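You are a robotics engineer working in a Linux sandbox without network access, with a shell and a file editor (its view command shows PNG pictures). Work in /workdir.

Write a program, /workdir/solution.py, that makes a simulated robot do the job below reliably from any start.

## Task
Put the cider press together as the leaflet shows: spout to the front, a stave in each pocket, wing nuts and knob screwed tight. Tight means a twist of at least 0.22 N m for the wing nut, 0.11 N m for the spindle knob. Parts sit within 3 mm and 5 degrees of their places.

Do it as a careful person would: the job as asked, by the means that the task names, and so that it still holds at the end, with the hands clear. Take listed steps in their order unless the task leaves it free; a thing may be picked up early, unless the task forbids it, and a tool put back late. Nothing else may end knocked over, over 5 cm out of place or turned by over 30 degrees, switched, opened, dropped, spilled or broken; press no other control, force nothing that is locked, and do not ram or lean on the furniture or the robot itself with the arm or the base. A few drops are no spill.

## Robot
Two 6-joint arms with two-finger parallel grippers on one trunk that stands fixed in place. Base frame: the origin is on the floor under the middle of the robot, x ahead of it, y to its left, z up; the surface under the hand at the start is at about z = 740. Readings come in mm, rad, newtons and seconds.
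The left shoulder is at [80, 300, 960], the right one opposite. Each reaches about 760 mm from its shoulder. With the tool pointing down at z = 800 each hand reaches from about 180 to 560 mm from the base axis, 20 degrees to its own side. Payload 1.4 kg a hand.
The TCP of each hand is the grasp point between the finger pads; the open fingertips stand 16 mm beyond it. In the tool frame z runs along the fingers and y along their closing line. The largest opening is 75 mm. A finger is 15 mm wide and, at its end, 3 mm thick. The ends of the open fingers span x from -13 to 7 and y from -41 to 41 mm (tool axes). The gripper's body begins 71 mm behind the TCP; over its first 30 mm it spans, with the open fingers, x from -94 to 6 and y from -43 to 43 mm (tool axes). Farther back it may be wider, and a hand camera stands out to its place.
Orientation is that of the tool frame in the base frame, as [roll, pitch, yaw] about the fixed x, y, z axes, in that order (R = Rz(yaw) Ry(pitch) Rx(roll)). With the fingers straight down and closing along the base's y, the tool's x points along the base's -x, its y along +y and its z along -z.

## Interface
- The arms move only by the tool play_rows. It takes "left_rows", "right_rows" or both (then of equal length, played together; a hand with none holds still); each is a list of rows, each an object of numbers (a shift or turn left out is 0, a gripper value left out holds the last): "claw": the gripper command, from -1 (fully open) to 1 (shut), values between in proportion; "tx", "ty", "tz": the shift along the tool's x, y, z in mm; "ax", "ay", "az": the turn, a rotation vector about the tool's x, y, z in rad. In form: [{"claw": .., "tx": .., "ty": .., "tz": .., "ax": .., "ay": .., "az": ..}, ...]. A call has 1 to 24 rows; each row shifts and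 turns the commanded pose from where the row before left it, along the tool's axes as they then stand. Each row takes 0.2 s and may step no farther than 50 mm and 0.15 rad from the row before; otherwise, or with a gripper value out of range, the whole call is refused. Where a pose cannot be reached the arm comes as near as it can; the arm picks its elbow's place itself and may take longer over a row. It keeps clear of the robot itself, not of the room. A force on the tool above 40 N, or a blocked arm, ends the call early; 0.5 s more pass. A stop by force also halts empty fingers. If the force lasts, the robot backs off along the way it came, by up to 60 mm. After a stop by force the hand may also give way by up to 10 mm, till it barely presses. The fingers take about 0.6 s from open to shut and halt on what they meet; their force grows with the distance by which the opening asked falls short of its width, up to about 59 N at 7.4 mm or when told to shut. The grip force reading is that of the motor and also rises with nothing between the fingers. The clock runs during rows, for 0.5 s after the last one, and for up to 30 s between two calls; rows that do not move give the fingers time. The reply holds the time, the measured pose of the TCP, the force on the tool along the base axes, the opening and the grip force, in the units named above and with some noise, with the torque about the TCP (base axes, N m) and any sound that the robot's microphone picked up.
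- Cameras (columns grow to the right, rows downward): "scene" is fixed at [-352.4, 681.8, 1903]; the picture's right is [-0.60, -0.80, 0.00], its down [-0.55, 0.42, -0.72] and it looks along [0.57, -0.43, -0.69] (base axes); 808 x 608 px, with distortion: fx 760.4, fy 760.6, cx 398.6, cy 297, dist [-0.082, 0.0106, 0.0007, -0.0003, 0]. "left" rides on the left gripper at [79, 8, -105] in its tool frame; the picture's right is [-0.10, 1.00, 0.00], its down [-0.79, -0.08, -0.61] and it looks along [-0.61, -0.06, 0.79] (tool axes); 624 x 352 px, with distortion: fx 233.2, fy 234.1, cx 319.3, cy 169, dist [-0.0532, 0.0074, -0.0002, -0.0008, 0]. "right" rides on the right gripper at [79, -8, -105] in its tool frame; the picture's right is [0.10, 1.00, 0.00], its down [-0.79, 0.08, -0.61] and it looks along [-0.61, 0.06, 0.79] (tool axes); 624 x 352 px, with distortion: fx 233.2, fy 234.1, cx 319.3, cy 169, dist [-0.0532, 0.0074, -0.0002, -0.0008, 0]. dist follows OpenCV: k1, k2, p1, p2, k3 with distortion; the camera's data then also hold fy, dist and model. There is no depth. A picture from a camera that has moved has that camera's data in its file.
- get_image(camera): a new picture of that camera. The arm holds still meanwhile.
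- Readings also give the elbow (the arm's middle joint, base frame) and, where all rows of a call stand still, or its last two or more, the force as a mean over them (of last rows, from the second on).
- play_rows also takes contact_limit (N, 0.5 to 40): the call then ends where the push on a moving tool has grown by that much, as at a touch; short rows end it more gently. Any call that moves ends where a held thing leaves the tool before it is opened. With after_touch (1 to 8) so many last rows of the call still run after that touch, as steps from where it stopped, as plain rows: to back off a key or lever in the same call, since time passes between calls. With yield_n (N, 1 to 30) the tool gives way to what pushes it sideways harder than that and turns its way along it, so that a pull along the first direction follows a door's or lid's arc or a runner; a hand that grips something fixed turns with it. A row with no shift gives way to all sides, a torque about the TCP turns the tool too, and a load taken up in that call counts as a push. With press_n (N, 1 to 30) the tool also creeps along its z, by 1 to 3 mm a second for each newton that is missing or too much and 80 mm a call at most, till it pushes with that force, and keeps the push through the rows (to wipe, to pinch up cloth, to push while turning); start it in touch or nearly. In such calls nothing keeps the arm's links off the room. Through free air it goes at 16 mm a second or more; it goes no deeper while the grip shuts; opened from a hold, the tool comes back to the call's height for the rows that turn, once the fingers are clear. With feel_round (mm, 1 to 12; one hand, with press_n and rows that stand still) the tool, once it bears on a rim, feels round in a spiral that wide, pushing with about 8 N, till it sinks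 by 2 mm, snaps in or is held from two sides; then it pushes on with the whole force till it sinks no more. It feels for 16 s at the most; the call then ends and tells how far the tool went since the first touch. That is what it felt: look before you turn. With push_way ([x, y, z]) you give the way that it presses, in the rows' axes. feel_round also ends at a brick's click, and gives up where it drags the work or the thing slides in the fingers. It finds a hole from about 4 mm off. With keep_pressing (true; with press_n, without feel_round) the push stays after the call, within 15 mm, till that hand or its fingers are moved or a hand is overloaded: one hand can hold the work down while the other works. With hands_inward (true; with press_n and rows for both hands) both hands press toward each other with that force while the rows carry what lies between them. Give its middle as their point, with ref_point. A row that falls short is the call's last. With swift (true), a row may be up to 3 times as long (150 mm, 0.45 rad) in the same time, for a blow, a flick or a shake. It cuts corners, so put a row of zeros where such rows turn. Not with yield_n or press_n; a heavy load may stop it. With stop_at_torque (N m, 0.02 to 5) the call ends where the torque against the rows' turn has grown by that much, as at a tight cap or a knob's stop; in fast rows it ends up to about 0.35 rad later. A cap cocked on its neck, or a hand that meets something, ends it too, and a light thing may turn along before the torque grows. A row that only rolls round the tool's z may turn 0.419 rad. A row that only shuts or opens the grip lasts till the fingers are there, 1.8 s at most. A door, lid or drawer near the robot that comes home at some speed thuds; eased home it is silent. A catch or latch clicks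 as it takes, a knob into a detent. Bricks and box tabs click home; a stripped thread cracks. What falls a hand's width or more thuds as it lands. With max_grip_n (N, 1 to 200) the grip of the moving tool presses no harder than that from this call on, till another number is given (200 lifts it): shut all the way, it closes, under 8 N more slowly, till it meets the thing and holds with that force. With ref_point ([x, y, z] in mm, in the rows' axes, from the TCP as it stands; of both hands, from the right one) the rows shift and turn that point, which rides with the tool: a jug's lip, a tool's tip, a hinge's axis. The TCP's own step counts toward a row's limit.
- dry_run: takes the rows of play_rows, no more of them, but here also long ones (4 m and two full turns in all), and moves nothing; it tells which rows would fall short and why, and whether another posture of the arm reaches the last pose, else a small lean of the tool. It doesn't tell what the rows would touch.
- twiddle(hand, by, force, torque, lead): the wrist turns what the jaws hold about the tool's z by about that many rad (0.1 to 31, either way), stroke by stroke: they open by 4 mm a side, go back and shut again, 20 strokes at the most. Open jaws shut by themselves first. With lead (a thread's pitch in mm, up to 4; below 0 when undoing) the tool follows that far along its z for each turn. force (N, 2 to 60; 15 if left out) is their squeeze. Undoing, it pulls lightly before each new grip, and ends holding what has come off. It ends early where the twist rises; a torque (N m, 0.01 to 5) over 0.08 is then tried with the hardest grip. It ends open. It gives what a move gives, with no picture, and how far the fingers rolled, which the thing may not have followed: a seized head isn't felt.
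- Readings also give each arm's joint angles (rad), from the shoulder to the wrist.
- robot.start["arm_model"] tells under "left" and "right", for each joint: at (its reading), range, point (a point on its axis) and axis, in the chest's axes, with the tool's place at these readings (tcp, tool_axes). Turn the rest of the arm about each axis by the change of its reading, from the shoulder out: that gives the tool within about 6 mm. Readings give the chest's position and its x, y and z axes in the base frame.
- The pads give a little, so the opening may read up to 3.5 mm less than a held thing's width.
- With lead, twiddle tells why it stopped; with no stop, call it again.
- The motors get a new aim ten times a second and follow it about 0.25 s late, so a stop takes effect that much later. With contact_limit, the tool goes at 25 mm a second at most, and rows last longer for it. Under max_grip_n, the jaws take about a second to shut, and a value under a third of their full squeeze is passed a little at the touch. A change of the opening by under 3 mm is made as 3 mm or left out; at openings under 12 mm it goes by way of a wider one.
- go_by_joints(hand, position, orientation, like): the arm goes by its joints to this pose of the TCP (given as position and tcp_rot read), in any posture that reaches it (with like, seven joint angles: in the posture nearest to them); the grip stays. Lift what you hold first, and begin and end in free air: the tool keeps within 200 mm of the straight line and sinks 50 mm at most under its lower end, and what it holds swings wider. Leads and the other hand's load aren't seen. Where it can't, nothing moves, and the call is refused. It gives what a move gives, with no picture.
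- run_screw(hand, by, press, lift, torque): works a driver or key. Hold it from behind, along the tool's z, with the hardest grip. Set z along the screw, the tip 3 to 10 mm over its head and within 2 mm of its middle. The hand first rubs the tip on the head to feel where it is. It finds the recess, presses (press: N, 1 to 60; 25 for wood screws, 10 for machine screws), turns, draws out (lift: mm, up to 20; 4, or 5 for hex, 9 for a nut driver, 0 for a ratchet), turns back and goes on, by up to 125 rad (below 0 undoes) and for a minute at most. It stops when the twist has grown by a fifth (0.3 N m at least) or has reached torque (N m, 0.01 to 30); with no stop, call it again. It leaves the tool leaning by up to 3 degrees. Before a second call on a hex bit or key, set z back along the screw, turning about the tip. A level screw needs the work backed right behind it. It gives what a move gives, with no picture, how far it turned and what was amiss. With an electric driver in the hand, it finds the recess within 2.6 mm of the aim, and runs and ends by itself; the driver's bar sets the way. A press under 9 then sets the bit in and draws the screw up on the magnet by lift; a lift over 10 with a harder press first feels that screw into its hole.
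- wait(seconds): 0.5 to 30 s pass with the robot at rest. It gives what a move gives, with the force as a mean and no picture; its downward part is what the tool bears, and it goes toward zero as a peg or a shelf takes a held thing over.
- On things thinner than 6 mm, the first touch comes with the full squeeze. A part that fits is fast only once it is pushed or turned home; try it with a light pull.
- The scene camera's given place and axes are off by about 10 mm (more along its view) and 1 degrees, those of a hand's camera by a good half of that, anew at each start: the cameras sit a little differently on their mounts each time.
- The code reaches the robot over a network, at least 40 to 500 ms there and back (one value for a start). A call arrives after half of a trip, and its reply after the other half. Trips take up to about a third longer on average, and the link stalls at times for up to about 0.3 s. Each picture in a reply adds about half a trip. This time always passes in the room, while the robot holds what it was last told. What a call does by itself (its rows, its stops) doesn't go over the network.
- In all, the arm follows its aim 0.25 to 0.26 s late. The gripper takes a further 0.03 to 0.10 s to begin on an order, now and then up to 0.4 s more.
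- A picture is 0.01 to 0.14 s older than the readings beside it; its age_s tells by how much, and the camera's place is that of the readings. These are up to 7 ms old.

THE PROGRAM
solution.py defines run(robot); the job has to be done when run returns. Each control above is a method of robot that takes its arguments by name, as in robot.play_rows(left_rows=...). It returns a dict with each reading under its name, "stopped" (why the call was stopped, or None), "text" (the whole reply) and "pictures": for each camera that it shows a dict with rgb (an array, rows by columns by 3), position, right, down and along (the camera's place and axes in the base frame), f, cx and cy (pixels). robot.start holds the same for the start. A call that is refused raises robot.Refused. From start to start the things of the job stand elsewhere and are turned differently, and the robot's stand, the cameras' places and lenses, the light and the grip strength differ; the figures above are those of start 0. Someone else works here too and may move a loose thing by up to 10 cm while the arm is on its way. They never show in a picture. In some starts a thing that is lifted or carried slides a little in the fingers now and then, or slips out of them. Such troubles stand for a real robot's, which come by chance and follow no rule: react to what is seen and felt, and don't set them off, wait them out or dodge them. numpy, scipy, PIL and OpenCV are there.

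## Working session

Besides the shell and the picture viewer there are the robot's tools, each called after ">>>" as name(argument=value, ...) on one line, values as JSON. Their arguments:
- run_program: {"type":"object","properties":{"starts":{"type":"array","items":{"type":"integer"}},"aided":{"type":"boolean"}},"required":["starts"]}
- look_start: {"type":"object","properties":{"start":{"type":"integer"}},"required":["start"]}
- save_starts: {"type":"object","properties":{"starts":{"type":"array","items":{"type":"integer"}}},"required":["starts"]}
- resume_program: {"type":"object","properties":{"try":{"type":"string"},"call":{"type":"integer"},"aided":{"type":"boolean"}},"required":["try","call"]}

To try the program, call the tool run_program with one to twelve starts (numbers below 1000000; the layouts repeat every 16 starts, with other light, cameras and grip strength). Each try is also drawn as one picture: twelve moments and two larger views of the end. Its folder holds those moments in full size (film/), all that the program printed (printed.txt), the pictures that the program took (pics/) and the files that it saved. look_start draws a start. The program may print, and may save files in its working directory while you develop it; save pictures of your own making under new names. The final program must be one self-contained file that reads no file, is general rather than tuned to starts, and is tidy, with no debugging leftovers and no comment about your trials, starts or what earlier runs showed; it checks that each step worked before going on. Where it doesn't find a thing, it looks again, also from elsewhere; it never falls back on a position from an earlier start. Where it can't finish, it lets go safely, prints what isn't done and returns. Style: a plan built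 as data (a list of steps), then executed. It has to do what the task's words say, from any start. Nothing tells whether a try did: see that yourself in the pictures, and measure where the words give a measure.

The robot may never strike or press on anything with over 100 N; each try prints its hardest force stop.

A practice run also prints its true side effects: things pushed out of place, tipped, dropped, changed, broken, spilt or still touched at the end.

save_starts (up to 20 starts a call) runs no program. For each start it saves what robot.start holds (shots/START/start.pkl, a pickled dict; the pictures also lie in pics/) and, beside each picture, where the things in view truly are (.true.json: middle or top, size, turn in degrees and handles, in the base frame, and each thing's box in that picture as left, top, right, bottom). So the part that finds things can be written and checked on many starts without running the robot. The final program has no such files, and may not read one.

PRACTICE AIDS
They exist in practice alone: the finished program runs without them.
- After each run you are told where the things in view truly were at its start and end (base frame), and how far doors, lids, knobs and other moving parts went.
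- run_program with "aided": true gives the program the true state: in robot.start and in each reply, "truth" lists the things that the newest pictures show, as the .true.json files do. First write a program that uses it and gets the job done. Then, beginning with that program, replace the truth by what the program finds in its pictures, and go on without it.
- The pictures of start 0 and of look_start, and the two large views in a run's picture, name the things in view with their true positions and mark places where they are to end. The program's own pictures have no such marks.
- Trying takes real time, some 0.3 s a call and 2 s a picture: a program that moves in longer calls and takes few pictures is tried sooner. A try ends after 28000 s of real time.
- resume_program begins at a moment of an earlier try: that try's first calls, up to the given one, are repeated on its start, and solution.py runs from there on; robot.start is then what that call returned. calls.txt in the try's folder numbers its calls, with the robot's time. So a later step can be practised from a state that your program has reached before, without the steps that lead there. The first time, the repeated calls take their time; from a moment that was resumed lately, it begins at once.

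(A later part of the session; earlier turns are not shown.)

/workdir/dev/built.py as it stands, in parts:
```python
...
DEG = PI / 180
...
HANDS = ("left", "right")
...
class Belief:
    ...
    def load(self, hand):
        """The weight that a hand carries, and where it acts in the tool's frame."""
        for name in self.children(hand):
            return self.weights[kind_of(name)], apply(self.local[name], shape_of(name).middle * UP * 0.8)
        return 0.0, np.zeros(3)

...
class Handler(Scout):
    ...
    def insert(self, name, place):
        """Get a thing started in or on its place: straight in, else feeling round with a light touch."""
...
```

```bash
cd /workdir; cat src/i_grips.py src/j_plan.py
```

```text
# ---------------------------------------------------------------- grips and room

# The tool's pose in a thing's frame as the fingers close and once the pads have squared the thing, its width there,
# the opening before and after, a rating, within how many degrees the pads square it (0 if they do not), and
# whether it keeps still enough in them to be seated.
Grip = collections.namedtuple("Grip", "pose settled width opening cost square firm")
PAD = np.array([-2.0, 0.0, 8.0])
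ALONG, ACROSS, ALL_ROUND = (0, PI), (PI / 2, -PI / 2), degrees(0, 345, 15)
FAR = 40.0


def pinches(point, headings, width, spare, cost=0.0, tilts=(-20, 75), back=0.0, poses=(np.eye(4),), square=0.0,
            firm=True, leans=(0,), ahead=0.0):
    """Grips with the pads on a point, or that far back or ahead of it, at every tilt about the closing line.

    Leaning ones meet the thing's faces at an angle and turn it as they close, which gives some more reach.
    """
    grips = []
    for pose, heading, lean in itertools.product(poses, headings, leans):
        for tilt in degrees(*tilts, 5 if firm and not lean else 10):
            tools = (pose @ stand(*point, heading) @ turn(0, np.array([lean * DEG, 0])) @ tool_pose((0, 0, 0), 0, tilt)
                     @ shift(*-PAD - (ahead, 0, back)))
            grips.append(Grip(*tools, width, width + spare + abs(lean) / 4,
                              cost + min(abs(tilt - 0.3), 1) + (6 + abs(lean) / 4 if lean else 0), square, firm))
    return grips


def hand_points(opening):
    """Points on the fingers and the gripper's body, for one opening or many, and the room each point needs."""
    fingers, body = finger_points(0.0), GRIPPER_BODY.cloud(13)
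    points = np.r_[fingers, body]
    apart = np.r_[np.sign(np.arange(len(fingers)) // 2 % 2 - 0.5), np.zeros(len(body))][:, None] * (0, 0.5, 0)
    return points + np.asarray(opening)[..., None, None] * apart, np.interp(points[:, 2], (-62, -10), (5, 0.5))


def yoke_grips():
    half, fine = turn(2, np.array(ALONG)), degrees(0, 352.5, 7.5)
    for y in (0, 35, 65, 90):
        yield from pinches((0, y, 33), ACROSS, 33.6, 14, (y / 30) ** 2, poses=half[:1 + (y > 0)], square=0.5)
    for y in (-85, -60, -32, 32, 60, 85):
        sides = [shift(6.5 * side, y, 31) @ turn(1, side * PI / 2) @ turn(2, PI / 2) for side in (-1, 1)]
        yield from pinches((0, 0, 0), ALONG, 25.5, 14, 2 + (y / 30) ** 2, (-20, 60), poses=sides, square=0.7,
                           firm=abs(y) < 70, leans=(0, -15, 15, -30, 30))
    for z in (53, 55):
        yield from pinches((0, 0, z), degrees(0, 300, 60), 26.8, 14, 1.5 * (z - 51), (10, 75))
    yield from pinches((0, 0, 55), degrees(30, 330, 60), 30.6, 12, 5, (10, 75), firm=False)
    yield from pinches((0, 0, 91), ALONG + ACROSS, 9.6, 14, 4, (10, 110), 3)
    yield from pinches((0, 0, 78), fine, 22, 14, 6, (20, 90), firm=False)
    yield from pinches((0, 0, 99.5), fine, 7.4, 14, 7, (20, 90), 3, firm=False)


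def wheel_grips():
    rim = turn(2, ALL_ROUND)
    for z, tilts in ((7, (0, 30)), (8, (35, 65))):
        yield from pinches((23, 0, z), ALONG, 7, 11, 0.5, tilts, 4, rim[::6], 1.5)
        yield from pinches((29, 0, z), ALONG, 7, 11, 1.5, tilts, 4, rim[::6], 1.5)
        yield from pinches((0, 0, z + 1), degrees(45, 315, 90), 33.4, 9, 0, tilts, 3)
        yield from pinches((48, 0, z), ACROSS, 11.5, 11, 5, tilts, 4, rim, firm=False)


@functools.lru_cache(None)
def grips_on(kind):
    """Every way to hold a kind of thing that keeps the rest of the hand off it."""
    rim, half = turn(2, ALL_ROUND), turn(2, np.array(ALONG))
    grips = {
        "pan": lambda: pinches((78.5, 0, 15), ACROSS, 3, 11, 0, (-20, 55), 0, turn(2, degrees(0, 350, 10)), 1.5),
        "stave": lambda: [*pinches((0, 0, 87), ACROSS, 10, 12, square=0.35),
                          *pinches((0, 0, 88), ALONG, 32, 9, 1, square=0.6),
                          *pinches((0, 0, 93), ACROSS, 10, 8, 2, back=3, square=0.35),
                          *pinches((0, 0, 94), ALONG, 32, 6, 3, back=3, square=0.6),
                          *pinches((0, 0, 98.5), ALONG, 32, 7, 5, (20, 75), 3, square=0.6),
                          *pinches((0, 7, 93), ACROSS, 10, 8, 2.5, back=3, poses=half, square=0.35)],
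        "hoop": lambda: pinches((60.2, 0, 17), ACROSS, 13.7, 9, 0, (0, 55), poses=rim),
        "plate": lambda: [*pinches((0, 0, 88), ALL_ROUND, 29.6, 14, 0, (0, 70)),
                          *pinches((0, 0, 93), degrees(0, 352.5, 7.5), 29.6, 14, 3, (70, 80), 3)],
        "yoke": yoke_grips,
        "washer": lambda: [*pinches((0, 0, 1), ALL_ROUND, 25, 9, 0, (0, 60), 4),
                           *pinches((0, 0, 1), degrees(0, 355, 5), 25, 9, 4, (10, 45), 5.5, ahead=4)],
        "nut": lambda: [*pinches((0, 0, 12), ALONG, 18.8, 10),
                        *pinches((0, 0, 17), ACROSS, 45, 12, 1.5, (-110, 110), 3.5),
                        *pinches((0, 0, 7.5), ACROSS, 10, 12, 4, (-40, 40), 4, firm=False,
                                 poses=half @ shift(z=5) @ turn(2, PI / 2) @ turn(1, PI / 2))],
        "wheel": wheel_grips,
        "knob": lambda: pinches((0, 0, 12), ALL_ROUND, 26, 12, 0, (0, 70))}[kind]()
    kept = []
    for grip in grips:
        (shut, _), (wide, need) = hand_points(grip.width), hand_points(grip.opening)
        stem = LIMBS[5].cloud(13) - WRIST_TO_TCP
        checks = (grip.settled, shut, -3.5), (grip.pose, wide, need), (grip.pose, stem, 6), (grip.settled, stem, 6)
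        if all((SHAPES[kind].distances(apply(tool, points)) > room).all() for tool, points, room in checks):
            kept.append(grip)
    return kept


def way_out(tools):
    """The direction in which open fingers leave a thing: backward and up, square to the closing line."""
    closing = tools[..., :3, 1]
    return unit(UP - closing * closing[..., 2:] - tools[..., :3, 2])


class Room:
    """What one arm has to keep clear of: the furniture, the things, the robot itself."""

    def __init__(self, belief, hand, without=(), other_arm=True, more=()):
        self.belief, self.hand = belief, hand
        (front, back), (right, left) = belief.table
        furniture = [((front - 25, back), (right, left + 25), (TABLE - 100, TABLE)),
                     ((back, back + 200), (right, left), (TABLE, 2000)), ((0, back), (right - 200, right), (TABLE, 2000))]
        items = [(boxes("table", ranges), np.eye(4)) for ranges in furniture] + [(TRUNK, np.eye(4)), *more]
        items += [(shape_of(name), belief.pose(name)) for name in belief.things()
                  if name not in without and belief.parent[name] != hand]
        if other_arm:
            items += arm_shapes(belief.arm(OTHER[hand])[0], belief.opening[OTHER[hand]])
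        self.items = []
        for shape, pose in items:
            corners = apply(pose, shape.points)
            self.items.append((shape, inv(pose), corners.min(0) - FAR, corners.max(0) + FAR))

    def distances(self, points):
        """How far each point is from everything, up to FAR."""
        flat = points.reshape(-1, 3)
        out, (x, y, z) = np.full(len(flat), FAR), np.ascontiguousarray(flat.T)
        for shape, back, low, high in self.items:
            near = np.flatnonzero((z < high[2]) & (y > low[1]) & (y < high[1]) & (x > low[0]) & (x < high[0])
                                  & (z > low[2]))
            if len(near):
                out[near] = np.minimum(out[near], shape.distances(apply(back, flat[near])))
        return out.reshape(points.shape[:-1])

    def clearance(self, tools, opening, held=None):
        """The room left round the arm, and round the points of a held thing, with the tool at each pose."""
        frames = self.belief.links_at(self.hand, self.belief.joints_to_read(self.hand, tools))
        points, need = hand_points(opening)
        parts = [(apply(tools, points), need), (apply(tools, LIMBS[5].cloud(13) - WRIST_TO_TCP), 4),
                 (apply(frames[3], LIMBS[3].cloud(22)), 10), (apply(frames[2], LIMBS[2].cloud(28)), 12)]
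        if held is not None:
            parts.append((apply(tools, held), 2))
        return np.min([(self.distances(points) - need).min(-1) for points, need in parts], 0)


def arm_shapes(frames, opening):
    return [(gripper_shape(round(opening), 2.0), frames[-1])] + [(shape, frames[link]) for link, shape in LIMBS.items()]
# ---------------------------------------------------------------- planning transfers

# Where a thing is let go: on what, its pose there, the height from which it comes straight down to that pose,
# how far it then still falls, how far it must be turnable in the grip, a rating, and whether that is its seat.
Place = collections.namedtuple("Place", "parent pose rise drop twist cost final", defaults=(0.0, 0.0, 0.0, False))
Transfer = collections.namedtuple("Transfer", "hand grip place cost")
LEAST_ROOM = 0.05
BACK_OFF = 50.0
REGRASP_COST = 9.0
# How things may be set down on the table on their way, besides upright.
LYING = {"nut": shift(0, 5, 9.4) @ turn(0, PI / 2), "yoke": shift(-31, 0, 17) @ turn(1, PI / 2),
         "stave": shift(-50, 0, 5) @ turn(1, PI / 2)}
# Where a fingertip hooks into a ring: how far from its middle, and how high.
HOOKS = {"hoop": (34, 9), "wheel": (31, 4)}


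def lift_for(belief, name):
    """How far a thing has to go straight up to be clear of all the others."""
    room, heights = Room(belief, "left", [name], False), np.arange(20, 230, 8)
    points = apply(belief.pose(name), shape_of(name).cloud()) + heights[:, None, None] * UP
    return float(heights[(room.distances(points).min(1) > 6).argmax()])


def spare_places(belief, name, shun=None, apart=100):
    """Free places, about so far apart, where a thing can be set down and taken anew; if need be away from a point.

    They are on the table; the yoke also has its cradle, and the wheel the empty rack.
    """
    shape, room, here = shape_of(name), Room(belief, "left", [name], False), belief.pose(name)
    (front, back), (right, left) = belief.table
    rests = [np.eye(4)] if kind_of(name) != "stave" else []
    if kind_of(name) in LYING and (lean_of(here) > 0.7 or not rests):
        rests.append(LYING[kind_of(name)])
    xs = np.arange(front + 20 + 0.8 * min(shape.radius, 60), min(back - 60, 700), 20)
    spots = np.array([(x, y, TABLE) for x in xs for y in np.arange(max(right + 80, -560), min(left - 80, 560), 20)])
    room.items = room.items[4:]
    free = room.distances(spots[:, None] + [(r * math.cos(a), r * math.sin(a), 10) for a in degrees(0, 330, 30)
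                                            for r in (0, 0.25 * shape.radius, 0.5 * shape.radius + 20)]).min(1)
    worth = free - 0.1 * np.abs(spots[:, 0] - 380) - 0.02 * np.abs(spots[:, 1]) + 15 * (spots[:, 0] == xs[0])
    worth[free < 5] = -np.inf
    places = []
    while len(places) < 2.2e6 * len(rests) / apart ** 2 and worth.max() > -np.inf:
        spot = spots[worth.argmax()]
        worth[np.linalg.norm(spots - spot, axis=1) < apart] = -np.inf
        for rest, yaw in itertools.product(rests, degrees(0, 340, 20)):
            pose = stand(*spot, yaw) @ rest
            points = apply(pose, shape.cloud(12))
            clear = room.distances(points).min()
            away = shun is None or np.linalg.norm(points - shun, axis=1).min() > 170
            if clear > 10 and away and points[:, 0].min() > front + 8:
                places.append(Place(None, pose, 25.0, cost=(FAR - clear) / 12 + length(spot - here[:3, 3]) / 400))
    if name == "yoke" and "cradle" in belief.local:
        places = [place._replace(cost=place.cost + 4) for place in places]
        places += [Place("cradle", stand(0, 0, 9.2, yaw), 30.0) for yaw in ALONG]
    if name == "wheel" and "rack" in belief.local and not belief.children("rack"):
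        places += [Place("rack", stand(0, y, 25.5, yaw), 25.0, cost=1.5)
                   for y in (-25, 25) for yaw in degrees(0, 345, 15)]
    return places


def find_hook(belief, name):
    """A hand, a pose of its shut fingers just inside a ring's near rim, and the pull that brings the ring nearer."""
    pose, shape, (radius, height), best = belief.pose(name), shape_of(name), HOOKS[kind_of(name)], []
    for hand in HANDS:
        room, toward = Room(belief, hand, [name], False), shoulder(hand) - pose[:3, 3]
        for aside, far in itertools.product(degrees(-50, 50, 10), (90, 60)):
            spot = stand(*pose[:3, 3], math.atan2(toward[1], toward[0]) + aside)
            pull = far * spot[:3, 0]
            swept = apply(pose, shape.cloud()) + np.linspace(0.2, 1, 5)[:, None, None] * pull + 5 * UP
            if room.distances(swept).min() < 4:
                continue
            tools = np.array([spot @ tool_pose((radius - inset, 0, height), PI, tilt) @ turn(2, roll) @ shift(z=-FINGERTIP)
                              for inset in (0, 6) for tilt in degrees(25, 50, 5) for roll in (0, *ACROSS)])
            stations = np.array([tools, moved(tools, 25 * UP), moved(tools, pull)])
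            reach = joint_room(belief.joints_to_read(hand, stations)).min(0) - LEAST_ROOM
            past = shape.distances(apply(inv(pose) @ tools, finger_points(0.0)).reshape(-1, 3)).reshape(len(tools), -1)
            clear = np.minimum(room.clearance(stations, 0).min(0), past.min(1) - 2)
            best += [(far / 30 - abs(aside) + min(clear[k], 2) + min(10 * reach[k], 1.5) - 4 * tools[k, 2, 2], hand,
                      tools[k], pull) for k in np.flatnonzero((reach > 0) & (clear > 0))]
    return max(best, key=lambda item: item[0])[1:] if best else None


class Transfers:
    """The search for a hand and a grip that take a thing to one of its places, by way of others if need be."""

    def __init__(self, belief, name, goals, more=(), failed=(), held=None, without=()):
        self.belief, self.name, self.goals, self.held = belief, name, list(goals), held
        self.grips = list(grips_on(kind_of(name)))
        self.rooms = [Room(belief, hand, [name, *without], False, more) for hand in HANDS]
        self.places, self.failed = [Place(None, belief.pose(name), lift_for(belief, name))], failed

    def stations(self, places, grips):
        """The tool's poses at places with grips (arrays that broadcast): shut on the thing, and open."""
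        rise, twist = (np.array([getattr(p, field) for p in places.flat]).reshape(places.shape)
                       for field in ("rise", "twist"))
        poses = np.array([(self.belief.pose(p.parent) @ p.pose) for p in places.flat]).reshape(places.shape + (4, 4))
        tools = poses @ grips
        shut = [tools, moved(tools, rise[..., None] * UP), moved(tools, rise[..., None] * UP / 2)]
        if twist.any():
            tools = poses @ turn(2, -twist) @ grips
            shut.append(tools)
        return poses, shut, [moved(tools, far * way_out(tools)) for far in (BACK_OFF, 0, 10, 25)]

    def leeways(self):
        """How much less room than usual will do for each grip: the one that already holds the thing has some."""
        return np.r_[np.zeros(len(self.grips) - 1), 1.5 * (self.held is not None)]

    def rough_costs(self, places):
        """The cost of each hand and grip at each place, from reach alone."""
        closing, settled = np.array([g[:2] for g in self.grips]).transpose(1, 0, 2, 3)
        costs, leeway = [], self.leeways()
        for place in places:
            _, shut, wide = self.stations(as_array([place]), settled if costs else closing)
            tools = np.array(shut[:2] + shut[3:] + wide[:1])
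            camera = apply(shut[0], np.array([(98.0, 0, -90)]))[:, 0]
            low = (camera[:, 2] < TABLE - leeway) & (camera[:, 0] > self.belief.table[0, 0])
            room = np.array([joint_room(self.belief.joints_to_read(hand, tools)).min(0) for hand in HANDS])
            fit = (room > LEAST_ROOM - leeway / 40) & ~low & np.array([g.firm or not place.final for g in self.grips])
            costs.append(np.where(fit, 4 * np.maximum(1 - room / 0.3, 0) ** 2 + place.cost
                                  + [g.cost / 2 + 0.05 for g in self.grips], np.inf).ravel())
        return np.array(costs)

    def clearances(self, rows, columns):
        """The room that a hand and grip (by column) have at a place (by row), coming and going."""
        out = np.zeros(len(rows))
        for side, room in enumerate(self.rooms):
            own = np.flatnonzero(columns // len(self.grips) == side)
            if len(own):
                grips = [self.grips[k % len(self.grips)] for k in columns[own]]
                holds = np.array([grip.settled if row else grip.pose for grip, row in zip(grips, rows[own])])
                poses, shut, wide = self.stations(as_array(self.places)[rows[own]], holds)
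                width, opening = np.array([(g.width, g.opening) for g in grips]).T
                points, need = hand_points(opening)
                near = apply(np.linalg.inv(poses) @ np.array(wide[2:]), points)
                past = shape_of(self.name).distances(near.reshape(-1, 3)).reshape(near.shape[:-1]) - need
                out[own] = np.min([room.clearance(np.array(shut), width).min(0), 3 * past.min((0, 2)),
                                   room.clearance(np.array(wide), opening).min(0)], 0)
        return out

    def search(self, vias=()):
        """The first transfer of the cheapest chain, or None.  Room is checked only where a chain would need it."""
        holder = self.belief.parent[self.name]
        if holder in HANDS:
            self.grips = self.grips * bool(vias) + [self.held._replace(settled=inv(self.belief.local[self.name]))]
        self.places = self.places[:1] + self.goals + list(vias)
        costs, rows = self.rough_costs(self.places), np.arange(len(self.places))
        costs[1 + len(self.goals):] += REGRASP_COST / 2
        checked, goals = np.isinf(costs), (rows > 0) & (rows <= len(self.goals))
        if holder in HANDS:
            costs[0], checked[0] = np.inf, True
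            costs[0, (HANDS.index(holder) + 1) * len(self.grips) - 1] = 0.1
        for hand, grip, place in self.failed:
            gaps = np.array([gap(grip.pose, other.pose) for other in self.grips])
            alike = np.flatnonzero((gaps < (15, 0.2)).all(1)) + HANDS.index(hand) * len(self.grips)
            for row, other in enumerate(self.places):
                if row == 0 if place is None else row and gap(place.pose, other.pose) < (9, 0.2) and other.parent == place.parent:
                    costs[row, alike] += 6
        for attempt in range(150):
            weights = costs + 0.1 * attempt * ~checked
            (come, come_grips), (go, go_grips) = chain_costs(weights, rows == 0), chain_costs(weights, goals)
            if np.isinf(go[0]):
                return None
            chain, row = [], 0
            while not goals[row]:
                column = (weights[row] + go_grips).argmin()
                chain += [(row, column), ((weights[:, column] + go).argmin(), column)]
                row = chain[-1][0]
            if all(checked[entry] for entry in chain):
                side, k = divmod(chain[0][1], len(self.grips))
                return Transfer(HANDS[side], self.grips[k], self.places[chain[1][0]], go[0])
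            through = weights + np.minimum(come[:, None] + go_grips, go[:, None] + come_grips)
            through[checked] = np.inf
            picks = {entry for entry in chain if not checked[entry]}
            for part in (rows[:1], rows[goals], rows[1 + len(self.goals):]):
                flat = through[part].ravel()
                near = np.flatnonzero(flat < go[0] + 3)
                picks |= {(part[k // costs.shape[1]], k % costs.shape[1]) for k in near[np.argsort(flat[near])[:40]]}
            entries = tuple(np.array(list(picks)).T)
            clear = np.maximum(self.clearances(*entries) + self.leeways()[entries[1] % len(self.grips)], 1e-9)
            costs[entries] += np.where(clear > 1e-9, 4 / (1 + clear) + 1.5 * np.maximum(1 - clear / 10, 0), np.inf)
            checked[entries] = True
        return None


def chain_costs(weights, ends):
    """The cheapest chain of places (rows) and grips (columns) from each place and each grip to one of the ends."""
    places = np.where(ends, 0.0, np.inf)
    for _ in range(4):
        grips = (weights + places[:, None]).min(0)
        places = np.minimum(places, (weights + grips).min(1))
    return places, grips


def as_array(items):
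    out = np.empty(len(items), object)
    for k, item in enumerate(items):
        out[k] = item
    return out
```

```bash
cd /workdir; cat src/n_look.py; sed -n 1,200p src/a_geom.py | grep -n -A12 -E "^def (joint_room|joints_for|links)\b|^LIMITS|^JOINT"
```

```text
# ---------------------------------------------------------------- getting about and looking

SOUGHT = ("leaflet", "pan", "wheel", "base", "rack", "plate", "hoop", "yoke", "cradle", "rest", *NUTS, "knob")
# Postures that leave the scene camera a free view, and poses (of the left hand) that overlook the table.
PARKED = {hand: np.array([85 * SIDE[hand], -15, 125, 65, 0, 0]) * DEG for hand in HANDS}
LOOKOUTS = (((330, 370, 1020), 15, 15), ((340, 250, 1080), -15, 22), ((340, 150, 1010), -35, 12))
# How far a thing may be off and still count as seen where it was believed to be.
ASTRAY = spread(5, 6)


def lookout(hand, point, heading, tilt):
    return joints_for(hand, tool_pose(np.multiply(point, (1, SIDE[hand], 1)), heading * SIDE[hand] * DEG, tilt * DEG))


class Scout(Arms):
    """Arms that find their way and look at things."""

    def travel(self, hand, joints, opening=None):
        """Go to a posture by a free path; the other arm makes way if it must."""
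        wide = self.belief.opening[hand] if opening is None else opening
        path = find_path(self.belief, hand, joints, wide)
        if path is None and find_path(self.belief, hand, joints, wide, False) is not None:
            self.go(OTHER[hand], REST[OTHER[hand]])
            path = find_path(self.belief, hand, joints, wide)
        if path is None:
            raise Mishap(f"the {hand} arm finds no free path")
        if not self.follow(hand, path[1:], opening):
            raise Mishap(f"the {hand} arm was stopped on its way: {self.reply['stopped']}")

    def go(self, hand, joints):
        """Go to a posture if there is a free path; the answer says whether the arm is there."""
        if length(self.belief.joints[hand] - joints) < 0.1:
            return True
        path = find_path(self.belief, hand, joints, self.belief.opening[hand])
        return path is not None and self.follow(hand, path[1:])

    def make_way(self, hand, tools, opening):
        """Send the other arm to rest if it stands near any of the poses that this hand is to take."""
        room = Room(self.belief, hand)
        room.items = room.items[-1 - len(LIMBS):]
        if room.clearance(np.array(tools), opening, held_points(self.belief, hand)).min() < PATH_ROOM:
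            self.go(OTHER[hand], REST[OTHER[hand]])

    def look(self, camera, *wanted, skip=(), most=3):
        """Take a picture and learn from it; a loose thing that is plainly gone from its spot is sought around it."""
        view = self.view(camera)
        view.correct(wanted, skip, most)
        if any(fit.good for fit in view.fits.values()):
            for name, fit in list(view.fits.items()):
                if fit.seen > 60 and fit.support < 0.25 and name in SOUGHT[1:] and self.belief.parent[name] is None:
                    self.seek(name, [view], self.belief.middle(name)[:2, None] + (-150, 150))
        return view

    def survey(self):
        """Learn the cameras' mounts, the table and where every thing is."""
        unfitted = {hand for hand in HANDS if not View(self.belief, hand, self.reply["pictures"][hand]).fit_mount(hand)}
        for hand in HANDS:
            self.follow(hand, [np.r_[self.belief.joints[hand][0], REST[hand][1:]], PARKED[hand]])
        scene = self.view("scene")
        scene.learn_tint()
        scene.find_table()
        views = [self.seek_missing(scene)]
        for pose in LOOKOUTS:
            for hand in HANDS:
                self.follow(hand, [lookout(hand, *pose)])
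                view = self.view(hand)
                if hand in unfitted and view.fit_mount(hand):
                    unfitted.remove(hand)
                if pose is LOOKOUTS[0]:
                    view.learn_tint()
                view.correct(most=8)
                views.append(self.seek_missing(view))
        scene = self.view("scene")
        scene.correct(most=8)
        for name in SOUGHT[1:]:
            self.seek(name, [*views, scene])

    def seek(self, name, views, area=None):
        """Seek a thing in some views; where it was believed to be it stays, unless they show it elsewhere."""
        search, known = Search(self.belief, name), name in self.belief.local
        for view in views:
            search.add(view)
        if known:
            search.propose(None, self.belief.pose(name), spread(2, 2))
        if not known or search.guesses[0].merit < BEYOND_DOUBT:
            for view in views:
                search.scan(view, area)
        if (best := search.best()) and not (known and search.alike(best.pose, self.belief.pose(name))):
            search.settle()

    def seek_missing(self, view):
        for name in SOUGHT:
            if name not in self.belief.local:
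                self.seek(name, [view])
        return view

    def free_hands(self, point):
        """The hands that hold nothing, the one nearer to a point first."""
        return sorted((hand for hand in HANDS if not self.belief.children(hand)),
                      key=lambda hand: length(shoulder(hand) - point))

    def take_post(self, hand, points, unlike=None, keep_off=(), stay=True):
        """Bring a hand's camera to where it sees some points, from aside of a line of sight if one is given."""
        for joints in find_views(self.belief, hand, points, unlike, keep_off)[:5]:
            if joints is None:
                if stay:
                    return True
            elif (path := find_path(self.belief, hand, joints, FULL_OPENING)) is not None:
                return self.follow(hand, path[1:], FULL_OPENING)
        return False

    def inspect(self, name):
        """Look at a thing afresh; the answer says whether it is seen about where it is believed to be."""
        belief = self.belief
        points, middle = apply(belief.pose(name), shape_of(name).cloud()), belief.middle(name)
        points = points[::len(points) // 40 + 1]
        for hand in self.free_hands(middle):
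            if self.take_post(hand, points, middle - belief.pose(hand + " camera")[:3, 3], stay=False):
                if self.look(hand, skip=[name]).match(name, slack=ASTRAY):
                    return True
        return False

    def search_views(self, near):
        """Ever more views of the table, beginning with those of a spot above it and of the table below that."""
        ring = np.array([(math.cos(a), math.sin(a), 0) for a in degrees(0, 330, 30)])
        unknown = [(boxes("table", ((-90, 90), (-90, 90), (0, 100))), shift(*near[:2], TABLE))]
        for points in (near + 30 * ring + 10 * UP, np.r_[near[:2], TABLE + 30] + 100 * ring):
            for hand in self.free_hands(near):
                if self.take_post(hand, points, keep_off=unknown):
                    yield self.look(hand)
        for hand in HANDS:
            self.go(hand, PARKED[hand])
        yield self.look("scene", most=8)
        for pose, hand in itertools.product(LOOKOUTS, self.free_hands(near)):
            if self.go(hand, lookout(hand, *pose)):
                yield self.look(hand, most=6)

    def perches(self, name):
        """Where a thing may sit other than on the table: in its holder, or in its place in the press."""
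        found = [(holder, pose) for holder, held in CONTENTS.items() if name in held for pose in held.values()]
        step = next((step for step in PLAN if step.name == kind_of(name)), None)
        if step and (step.on == "base" or self.belief.parent.get(step.on) == "base"):
            found += [(step.on, seat @ stand(0, 0, z, yaw)) for seat in step.seats
                      for z in ((0, step.entry - 2) if step.torque else (0,))
                      for yaw in (step.yaws[:12] if step.name == "nut" else step.yaws[:1])]
        return [(parent, pose) for parent, pose in found if parent in self.belief.local]

    def find(self, name):
        """Search for a thing that is not where it was believed to be, or that was never seen."""
        belief = self.belief
        if (holder := belief.parent.get(name)) in CONTENTS and not self.inspect(holder):
            self.find(holder)
        near = belief.middle(name) if name in belief.local else np.r_[belief.table.mean(1), TABLE]
        near[2] = max(near[2], TABLE)
        search = Search(belief, name)
        for parent, local in self.perches(name):
            search.propose(parent, local, PERCHED)
        for view in self.search_views(near):
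            search.add(view)
            search.scan(view)
            if name in PARTS:
                search.scan(view, near[:2, None] + (-150, 150), FLOORS[1:])
            if len(search.views) > 1 and search.settle() and self.inspect(name):
                return
        raise Mishap(f"the {name} is nowhere to be seen")
144:JOINT_LOW = np.array([-2.58, -1.536, 0.035, -1.536, -1.536, -2.059])
145:JOINT_HIGH = np.array([2.58, 2.059, 3.054, 1.536, 1.536, 2.059])
146:JOINT_AXES = (2, 1, 1, 1, 0, 2)
147:JOINT_STEPS = (shift(), shift(20), shift(0, 0, 264), shift(-60, 0, 245), shift(0, 0, 74.05), shift())
148-WRIST_TO_TCP = np.array([44, 0, 166.3])
149-FOREARM, FOREARM_BEND = math.hypot(60, 245), math.atan2(60, 245)
150-
151-
152-def shoulder(hand):
153-    return np.array([60.0, 300.0 * SIDE[hand], 960.0])
154-
155-
156-def tool_read(reply, hand):
157-    return frame(Rotation.from_euler("xyz", reply[hand + "_tcp_rot"]).as_matrix(), reply[hand + "_position"])
158-
159-
160:def links(hand, joints):
161-    """The frames of the six links and of the tool."""
162-    pose, out = shift(*shoulder(hand)), []
163-    for k, (axis, step) in enumerate(zip(JOINT_AXES, JOINT_STEPS)):
164-        pose = pose @ step @ turn(axis, joints[..., k])
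165-        out.append(pose)
166-    return out + [pose @ shift(*WRIST_TO_TCP)]
167-
168-
169:def joints_for(hand, poses):
170-    """The joint angles that put the tool at a pose, or at each of many; too far off, the elbow comes out straight."""
171-    x, y, z = np.moveaxis(poses[..., :3, 3] - poses[..., :3, :3] @ WRIST_TO_TCP - shoulder(hand), -1, 0)
172-    swing = np.arctan2(y, x)
173-    rot = turn(2, -swing) @ poses
174-    pitch = (np.arctan2(rot[..., 0, 2], rot[..., 2, 2]) + 0.5) % (2 * PI) - 0.5
175-    out, up = np.hypot(x, y) - 20 - 74.05 * np.sin(pitch), z - 74.05 * np.cos(pitch)
176-    bend = np.arccos(np.clip((out * out + up * up - 264 ** 2 - FOREARM ** 2) / (2 * 264 * FOREARM), -1, 1))
177-    lift = np.arctan2(out, up) - np.arctan2(FOREARM * np.sin(bend), 264 + FOREARM * np.cos(bend))
178-    elbow = bend + FOREARM_BEND
179-    return np.stack([swing, lift, elbow, pitch - lift - elbow, np.arcsin(np.clip(-rot[..., 1, 2], -1, 1)),
180-                     np.arctan2(rot[..., 1, 0], rot[..., 1, 1])], -1)
181-
--
183:def joint_room(joints):
184-    """How far the joints are from their ends and the elbow from straight."""
185-    return np.minimum(np.minimum(joints - JOINT_LOW, JOINT_HIGH - joints).min(-1), 0.45 * (joints[..., 2] - 0.37))
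186-
187-
188-def lengthwise(joints):
189-    """The part of a shift (3 by 3) that an arm cannot take up because it is nearly straight."""
190-    bend = joints[2] - FOREARM_BEND
191-    along = (turn(2, joints[0]) @ turn(1, joints[1] + bend / 2))[:3, 2]
192-    return np.outer(along, along) / (1 + (bend / 0.17) ** 2)
193-
194-
195-def joint_twists(frames):
```

```bash
cd /workdir; cat src/e_parts.py; cat dev/harness.py; cat dev/sol_harness.py
```

```text
# ---------------------------------------------------------------- the parts

POST_Y, POST_TOP, BASE_TOP, SPINDLE_TOP = 102.0, 215.7, 24.8, 102.4
POCKET_ANGLES = degrees(0, 320, 40)


def base_shape():
    pieces, marks, solids = [block((-79.4, 79.4), (-127.2, 127.2), (0, 24.4), "oak")], [], []
    for side in (-1, 1):
        pieces.append(lathe([(7.9, 24.4), (7.9, 173.7), (5.9, 175.7), (4.8, 175.7), (4.8, POST_TOP)], "steel",
                            shift(0, side * POST_Y), 20))
        marks += [mark for x in (-64.1, 64.1) for mark in circle(4.5, shift(x, side * 111.5, 24.4), 10)]
        solids += [ring(0, 8, 24, 176, side * POST_Y), ring(0, 5, 176, 216, side * POST_Y)]
    return Shape(pieces, marks, solids + [box((-80, 80), (-128, 128), (0, BASE_TOP))])


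def pan_shape():
    """The spout points toward -x."""
    pieces = [tube(76.95, 79.95, 0, 23.3, "red", n=54, notch=8 / 77), prism(polygon(24, 77.5), 0.5, 3.2, "red"),
              prism(polygon(9, 50.3), 3.2, 21, "red"), block((-103.8, -77), (-11, 11), (0, 3.2), "red")]
    near, far = apply(turn(2, -20 * DEG), [(50.3, 16.45, 0), (61.3, 16.45, 0)])[:, :2]
    for angle in POCKET_ANGLES:
        pieces.append(block((61.5, 64.75), (-10.85, 10.85), (3.2, 21), "red", turn(2, angle)))
        pieces.append(prism([near, far, far * (1, -1), near * (1, -1)], 3.2, 21, "red", turn(2, angle + 20 * DEG)))
    pieces += [block((-16.9, 16.9), (77, 117.9), (11.7, 21), "red", turn(2, angle)) for angle in (0, PI)]
    pieces += [block((-103.8, -78), ys, (0, 14.8), "red") for ys in ((8, 11), (-11, -8))]
    marks = circle(9, shift(0, POST_Y, 21)) + circle(9, shift(0, -POST_Y, 21))
    return Shape(pieces, marks, [ring(77, 80, 0, 24), ring(0, 80, 0, 4), ring(0, 65, 0, 21),
                                 box((-17, 17), (80, 118), (12, 21)), box((-17, 17), (-118, -80), (12, 21)),
                                 box((-104, -80), (-11, 11), (0, 15))])


def yoke_shape():
    pieces = [block((-16.8, 16.8), (-122, 122), (18.1, 43.6), "oak"), prism(polygon(6, 13.4, PI / 6), 43.6, 52, "brass"),
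              lathe([(7.2, 0), (7.2, 77), (11, 77), (11, 79.5), (3.7, 79.5), (3.7, SPINDLE_TOP)], "steel", n=16),
              block((-4.8, 4.8), (-4.8, 4.8), (79.5, 93.2), "steel")]
    marks = [mark for y in (-POST_Y, POST_Y) for z in (18.1, 43.6) for mark in circle(5.5, shift(0, y, z), 14)]
    return Shape(pieces, marks, [box((-17, 17), (-122, 122), (18, 44)), ring(0, 14.5, 44, 52), ring(0, 7.2, 0, 77),
                                 ring(0, 11, 77, 79.5), ring(0, 5, 79, SPINDLE_TOP)])


def wheel_shape():
    pieces = [lathe([(48 + 5.75 * math.cos(a), 5.5 + 5.75 * math.sin(a)) for a in degrees(0, 330, 30)], "green",
                    n=40, hollow=True), tube(5.5 * 2 ** 0.5, 11.85 * 2 ** 0.5, 0, 13, "green", turn(2, PI / 4), 4)]
    pieces += [block((11.85, 48), (-3.5, 3.5), (2.2, 8.5), "green", turn(2, a)) for a in degrees(0, 270, 90)]
    return Shape(pieces, (), [ring(42.5, 53.5, 0, 11), box((-12, 12), (-12, 12), (0, 13)),
                              box((-45, 45), (-3.5, 3.5), (2, 8.5)), box((-3.5, 3.5), (-45, 45), (2, 8.5))])


def nut_shape():
    wing = [(7.5, 0), (22.6, 12.8), (22, 21), (15, 21.8), (7.5, 9.4)]
    pieces = [prism(wing, -1.8, 1.8, "brass", turn(2, angle) @ turn(0, PI / 2)) for angle in (0, PI)]
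    return Shape(pieces + [tube(5.25, 9.4, 0, 10, "brass", n=20)], (),
                 [ring(0, 9.4, 0, 10), box((9, 22.6), (-1.8, 1.8), (4, 22)), box((-22.6, -9), (-1.8, 1.8), (4, 22))])


def leaflet_shape():
    board = block((0, 3), (-205, 205), (0, 296), "paper", turn(1, 30 * DEG))
    steps = [box((0.577 * z, 185), (-207, 207), (z, z + 32)) for z in range(0, 256, 32)]
    return Shape([board, block((3, 185), (-205, 205), (0, 2), "paper")], (), steps)


SHAPES = {
    "base": base_shape(), "pan": pan_shape(), "yoke": yoke_shape(), "wheel": wheel_shape(), "nut": nut_shape(),
    "stave": Shape([block((-4.6, 4.6), (-15.6, 15.6), (0, 99.8), "oak")], (), [box((-5, 5), (-16, 16), (0, 100))]),
    "hoop": Shape([lathe([(64, 0), (67, 0), (67, 20.4), (53.3, 20.4), (53.3, 17.4), (64, 17.4)], "steel", n=54,
                         hollow=True)], (), [ring(64, 67, 0, 20.4), ring(53.3, 67, 17.4, 20.4)]),
    "plate": Shape([lathe([(47, 0), (47, 15.4), (14.8, 15.4), (14.8, 99.3)], "oak", n=36)],
                   circle(10.7, shift(0, 0, 99.3)), [ring(0, 47, 0, 16), ring(0, 15, 0, 100)]),
    "washer": Shape([tube(5.5, 12.5, 0, 1.9, "steel", n=24)], (), [ring(0, 12.5, 0, 2)]),
    "knob": Shape([lathe([(13, 0)] + [(13 * math.cos(a), 13 + 9.5 * math.sin(a)) for a in degrees(0, 84, 14)],
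                         "black", n=20)], (), [ring(0, 13, 0, 22.5)]),
    "rack": boxes("pine", ((-59.7, 59.7), (-84.8, 84.8), (0, 25.5))),
    "rest": boxes("pine", ((-17.8, 17.8), (-50, 50), (0, 5.4)), ((-15.9, 15.9), (22.2, 29.8), (5.4, 13.6)),
                  ((-15.9, 15.9), (-29.8, -22.2), (5.4, 13.6))),
    "cradle": boxes("pine", ((-23.8, 23.8), (-50.3, 50.3), (0, 5.4)), ((-23.8, 23.8), (50.3, 69.9), (0, 27.3)),
                    ((-23.8, 23.8), (-69.9, -50.3), (0, 27.3))),
    "leaflet": leaflet_shape()}

WEIGHTS = dict(pan=5.3, stave=0.22, hoop=2.8, plate=1.2, yoke=2.8, washer=0.06, nut=0.35, wheel=3.0, knob=0.15)
STAVES = tuple(f"stave {k + 1}" for k in range(9))
WASHERS, NUTS = ("washer 1", "washer 2"), ("nut 1", "nut 2")
PARTS = ("pan", *STAVES, "hoop", "plate", "yoke", *WASHERS, *NUTS, "wheel", "knob")
# What the rack and the washers' rest hold, and where.
CONTENTS = {
    "rack": dict(zip(STAVES, [stand(-33, y, 6, PI / 2) for y in range(-68, 69, 34)]
                     + [stand(33, y, 6, PI / 2) for y in range(-51, 52, 34)])),
    "rest": dict(zip(WASHERS, (shift(0, -26, 14), shift(0, 26, 14))))}


def kind_of(name):
    return name.split()[0]


def shape_of(name):
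    return SHAPES[kind_of(name)]
"""Development harness: logs calls, saves checkpoints, resumes."""
import sys,os,glob,pickle,time,json,traceback,functools
sys.path.insert(0,'/workdir/dev')
import built as S
from built import *
np.set_printoptions(precision=1,suppress=True,linewidth=190)
cv2.setNumThreads(1)
class Spy:
    def __init__(s,robot,n=0):
        s.robot,s.start,s.n,s.Refused=robot,robot.start,n,robot.Refused;s.f=open('log.txt','w');s.t=time.time();s.job=None;s.pic=0
    def say(s,*a): print('%d|%.0fs'%(s.n,time.time()-s.t),*a,file=s.f,flush=True)
    def __getattr__(s,name):
        def call(**k):
            r=getattr(s.robot,name)(**k);s.n+=1
            if name=='get_image':
                s.last=(k['camera'],r['pictures'][k['camera']],r.get('truth'))
            else:
                hs=[h for h in HANDS if h+'_rows' in k or k.get('hand')==h] or HANDS
                rows=k.get(hs[0]+'_rows',[]);extra={a:(np.round(b,2).tolist() if isinstance(b,(list,float)) else b) for a,b in k.items() if 'rows' not in a}
                notes=[l for l in r['text'].split('\n') if not l.startswith(('time_s','left_','right_','chest','stops so')) and 'joints allow' not in l]
                s.say('   ',name[:4],len(rows),extra or '',*[f"{h[0]} {np.array(r[h+'_position'])} F{np.array(r[h+'_wrist_force'])} T{r[h+'_ft_torque']} w{r[h+'_grip_width']}" for h in hs],*notes)
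            return r
        return call
def wrap_all(spy):
    def wrap(cls,name,before=None,after=None):
        f=getattr(cls,name);f=getattr(f,'orig',f)
        def g(self,*a,**k):
            if before:before(self,*a,**k)
            r=f(self,*a,**k)
            if after:after(self,r,*a,**k)
            return r
        g.orig=f;setattr(cls,name,g)
    def viewed(j,v,cam):
        b=dict(j.belief.__dict__);b['cov']=b['cov'].astype('f4');v.n=spy.n
        pickle.dump(dict(cam=cam,pic={k:x for k,x in spy.last[1].items()},belief=b,truth=spy.last[2]),open(f'v{spy.n:04d}.pkl','wb'))
    wrap(Arms,'view',after=viewed)
    def matched(v,r,name,*a,**k):
        f=v.fits[name];spy.say('      ',v.camera[0].upper(),name,'ok' if r else 'NO','sup %.2f seen %d sur %.0f'%(f.support,f.seen,getattr(f,'surprise',-1)),*((f.offset[:3],f.offset[3:]/DEG) if hasattr(f,'offset') else ()))
        if hasattr(v,'n'):pickle.dump((v.belief.shapes(v.camera).keys().__len__(),{n:p for n,(s,p) in v.belief.shapes(v.camera).items()}),open(f'p{v.n:04d}.pkl','wb'))
    wrap(View,'match',after=matched)
    wrap(Search,'settle',before=lambda q:spy.say('      settle',q.name,len(q.views),*['%.0f%s%s'%(g.merit,g.parent or '',apply(g.pose,shape_of(q.name).middle).round()) for g in sorted(q.guesses,key=lambda g:-g.merit)[:3]]))
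    def offed(j,r,name,place): spy.say('     off',name,r[:3],r[3:]/DEG)
    wrap(Handler,'off',after=offed)
    def held(j,r,n,cam,*a,**k):
        o=six_of(shift(*-PAD)@j.belief.local[n]@j.grips[j.belief.parent[n]].settled@shift(*PAD));spy.say('     hold',n,cam,r,o[:3],o[3:]/DEG)
    wrap(Handler,'see_hold',after=held)
    ti=lambda T:round(math.degrees(math.acos(min(1,-T[2,2]))))
    wrap(Handler,'fetch',before=lambda j,n,h,g:spy.say('FETCH',n,h,'w',g.width,'tilt',ti(j.belief.pose(n)@g.pose),'at',j.belief.pose(n)[:3,3]))
    wrap(Handler,'put',before=lambda j,n,p:spy.say('PUT',n,p.parent,p.pose[:3,3],'yaw %.0f'%(yaw_of(p.pose)/DEG),'tilt',ti(j.tool_for(n,p)),'drop',p.drop),after=lambda j,r,n,p:j.off(n,p))
    wrap(Arms,'twist',after=lambda j,r,h,ax:spy.say('     twist %.2f'%r,'lag',(j.short/DEG).round(1)))
    wrap(Scout,'travel',before=lambda j,h,*a:spy.say('  travel',h))
    wrap(Scout,'inspect',before=lambda j,n:spy.say('INSPECT',n))
    wrap(Scout,'find',before=lambda j,n:spy.say('FIND',n))
    wrap(Mishap,'__init__',before=lambda e,*a:spy.say('MISHAP',*a))
def save(job,spy,k,tag=''):
    d={a:b for a,b in job.__dict__.items() if a!='robot'};d['reply']={a:b for a,b in d['reply'].items() if a!='pictures'}
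    pickle.dump((spy.n,k,d),open('c%04d.pkl'%spy.n,'wb'));spy.say('CHECKPOINT',k,tag)
    with open('/workdir/dev/checkpoints.txt','a') as f:f.write(json.dumps([os.getcwd()+'/c%04d.pkl'%spy.n,d['reply']['left_position'],d['reply']['right_position']])+'\n')
def begin(robot):
    """The job and the number of the next step; resumes where a checkpoint has the same readings."""
    spy=Spy(robot);wrap_all(spy)
    if robot.start.get('time_s',0)==0 and 'scene' in robot.start.get('pictures',{}) and 'left_position' in robot.start:
        job=Job(spy);job.survey();job.robot.wait(seconds=0.5);save(job,spy,0);return job,spy,0
    r=robot.start;here=np.r_[r['left_position'],r['right_position']]
    C=[json.loads(l) for l in open('/workdir/dev/checkpoints.txt')][::-1]
    path=min(C,key=lambda c:round(np.abs(np.r_[c[1],c[2]]-here).max()))
    n,k,d=pickle.load(open(path[0],'rb'));print('resumed',path[0],'step',k,'off %.1f'%np.abs(np.r_[path[1],path[2]]-here).max())
    job=Job.__new__(Job);job.__dict__.update(d);job.robot=spy;spy.n=n;job.reply=r;job.__dict__.setdefault('free_seats',d.get('seats'));job.belief.__dict__.setdefault('weights',dict(WEIGHTS));job.belief.read(r);return job,spy,k
def steps(robot,last=99,count=99,only=None):
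    job,spy,k0=begin(robot)
    for k in only or range(k0,min(last+1,len(PLAN),k0+count)):
        t=time.time();n=spy.n
        try: job.do(PLAN[k])
        except Mishap as e: print('step',k,'MISHAP',e);break
        job.robot.wait(seconds=0.5);save(job,spy,k+1);print('step',k,PLAN[k].name,'done: call',spy.n,'(%d calls, %.0f s)'%(spy.n-n,time.time()-t))
    return job,spy
def whole(robot):
    job,spy=steps(robot);job.withdraw()
import sys;sys.path.insert(0,'/workdir/dev')
from harness import *
def run(robot): whole(robot)
```

```bash
cd /workdir; cat > dev/t55.py <<'E'
import sys,glob,pickle;sys.path.insert(0,'dev')
from harness import *
for d in sorted(glob.glob('runs/040_*')):
    A=[]
    for c in sorted(glob.glob(d+'/c*.pkl')):
        n,k,j=pickle.load(open(c,'rb'));A+=[j['sag'][h]/DEG for h in HANDS]
    A=np.abs(A);print(d,len(A),'max',A.max(0).round(2).tolist(),'sat',(A>0.99).any(1).sum())
E
OMP_NUM_THREADS=1 python dev/t55.py; grep -h -B1 -A1 "out of reach" runs/040_*/log.txt | cut -c1-250 | head -20
```

```text
runs/040_start100 28 max [0.43, 1.0, 1.0, 1.0, 0.46, 1.0] sat 1
runs/040_start101 34 max [0.27, 0.74, 1.0, 1.0, 0.31, 0.69] sat 6
runs/040_start102 40 max [0.36, 0.84, 1.0, 1.0, 0.46, 0.85] sat 3
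runs/040_start103 34 max [0.95, 0.55, 1.0, 1.0, 0.84, 1.0] sat 6
runs/040_start107 34 max [0.43, 0.63, 1.0, 1.0, 0.61, 0.79] sat 6
runs/040_start110 40 max [1.0, 0.74, 0.85, 1.0, 0.69, 0.55] sat 3
runs/040_start111 40 max [0.63, 0.87, 1.0, 1.0, 0.81, 1.0] sat 6
runs/040_start99 40 max [0.36, 1.0, 1.0, 1.0, 0.74, 0.91] sat 3
```

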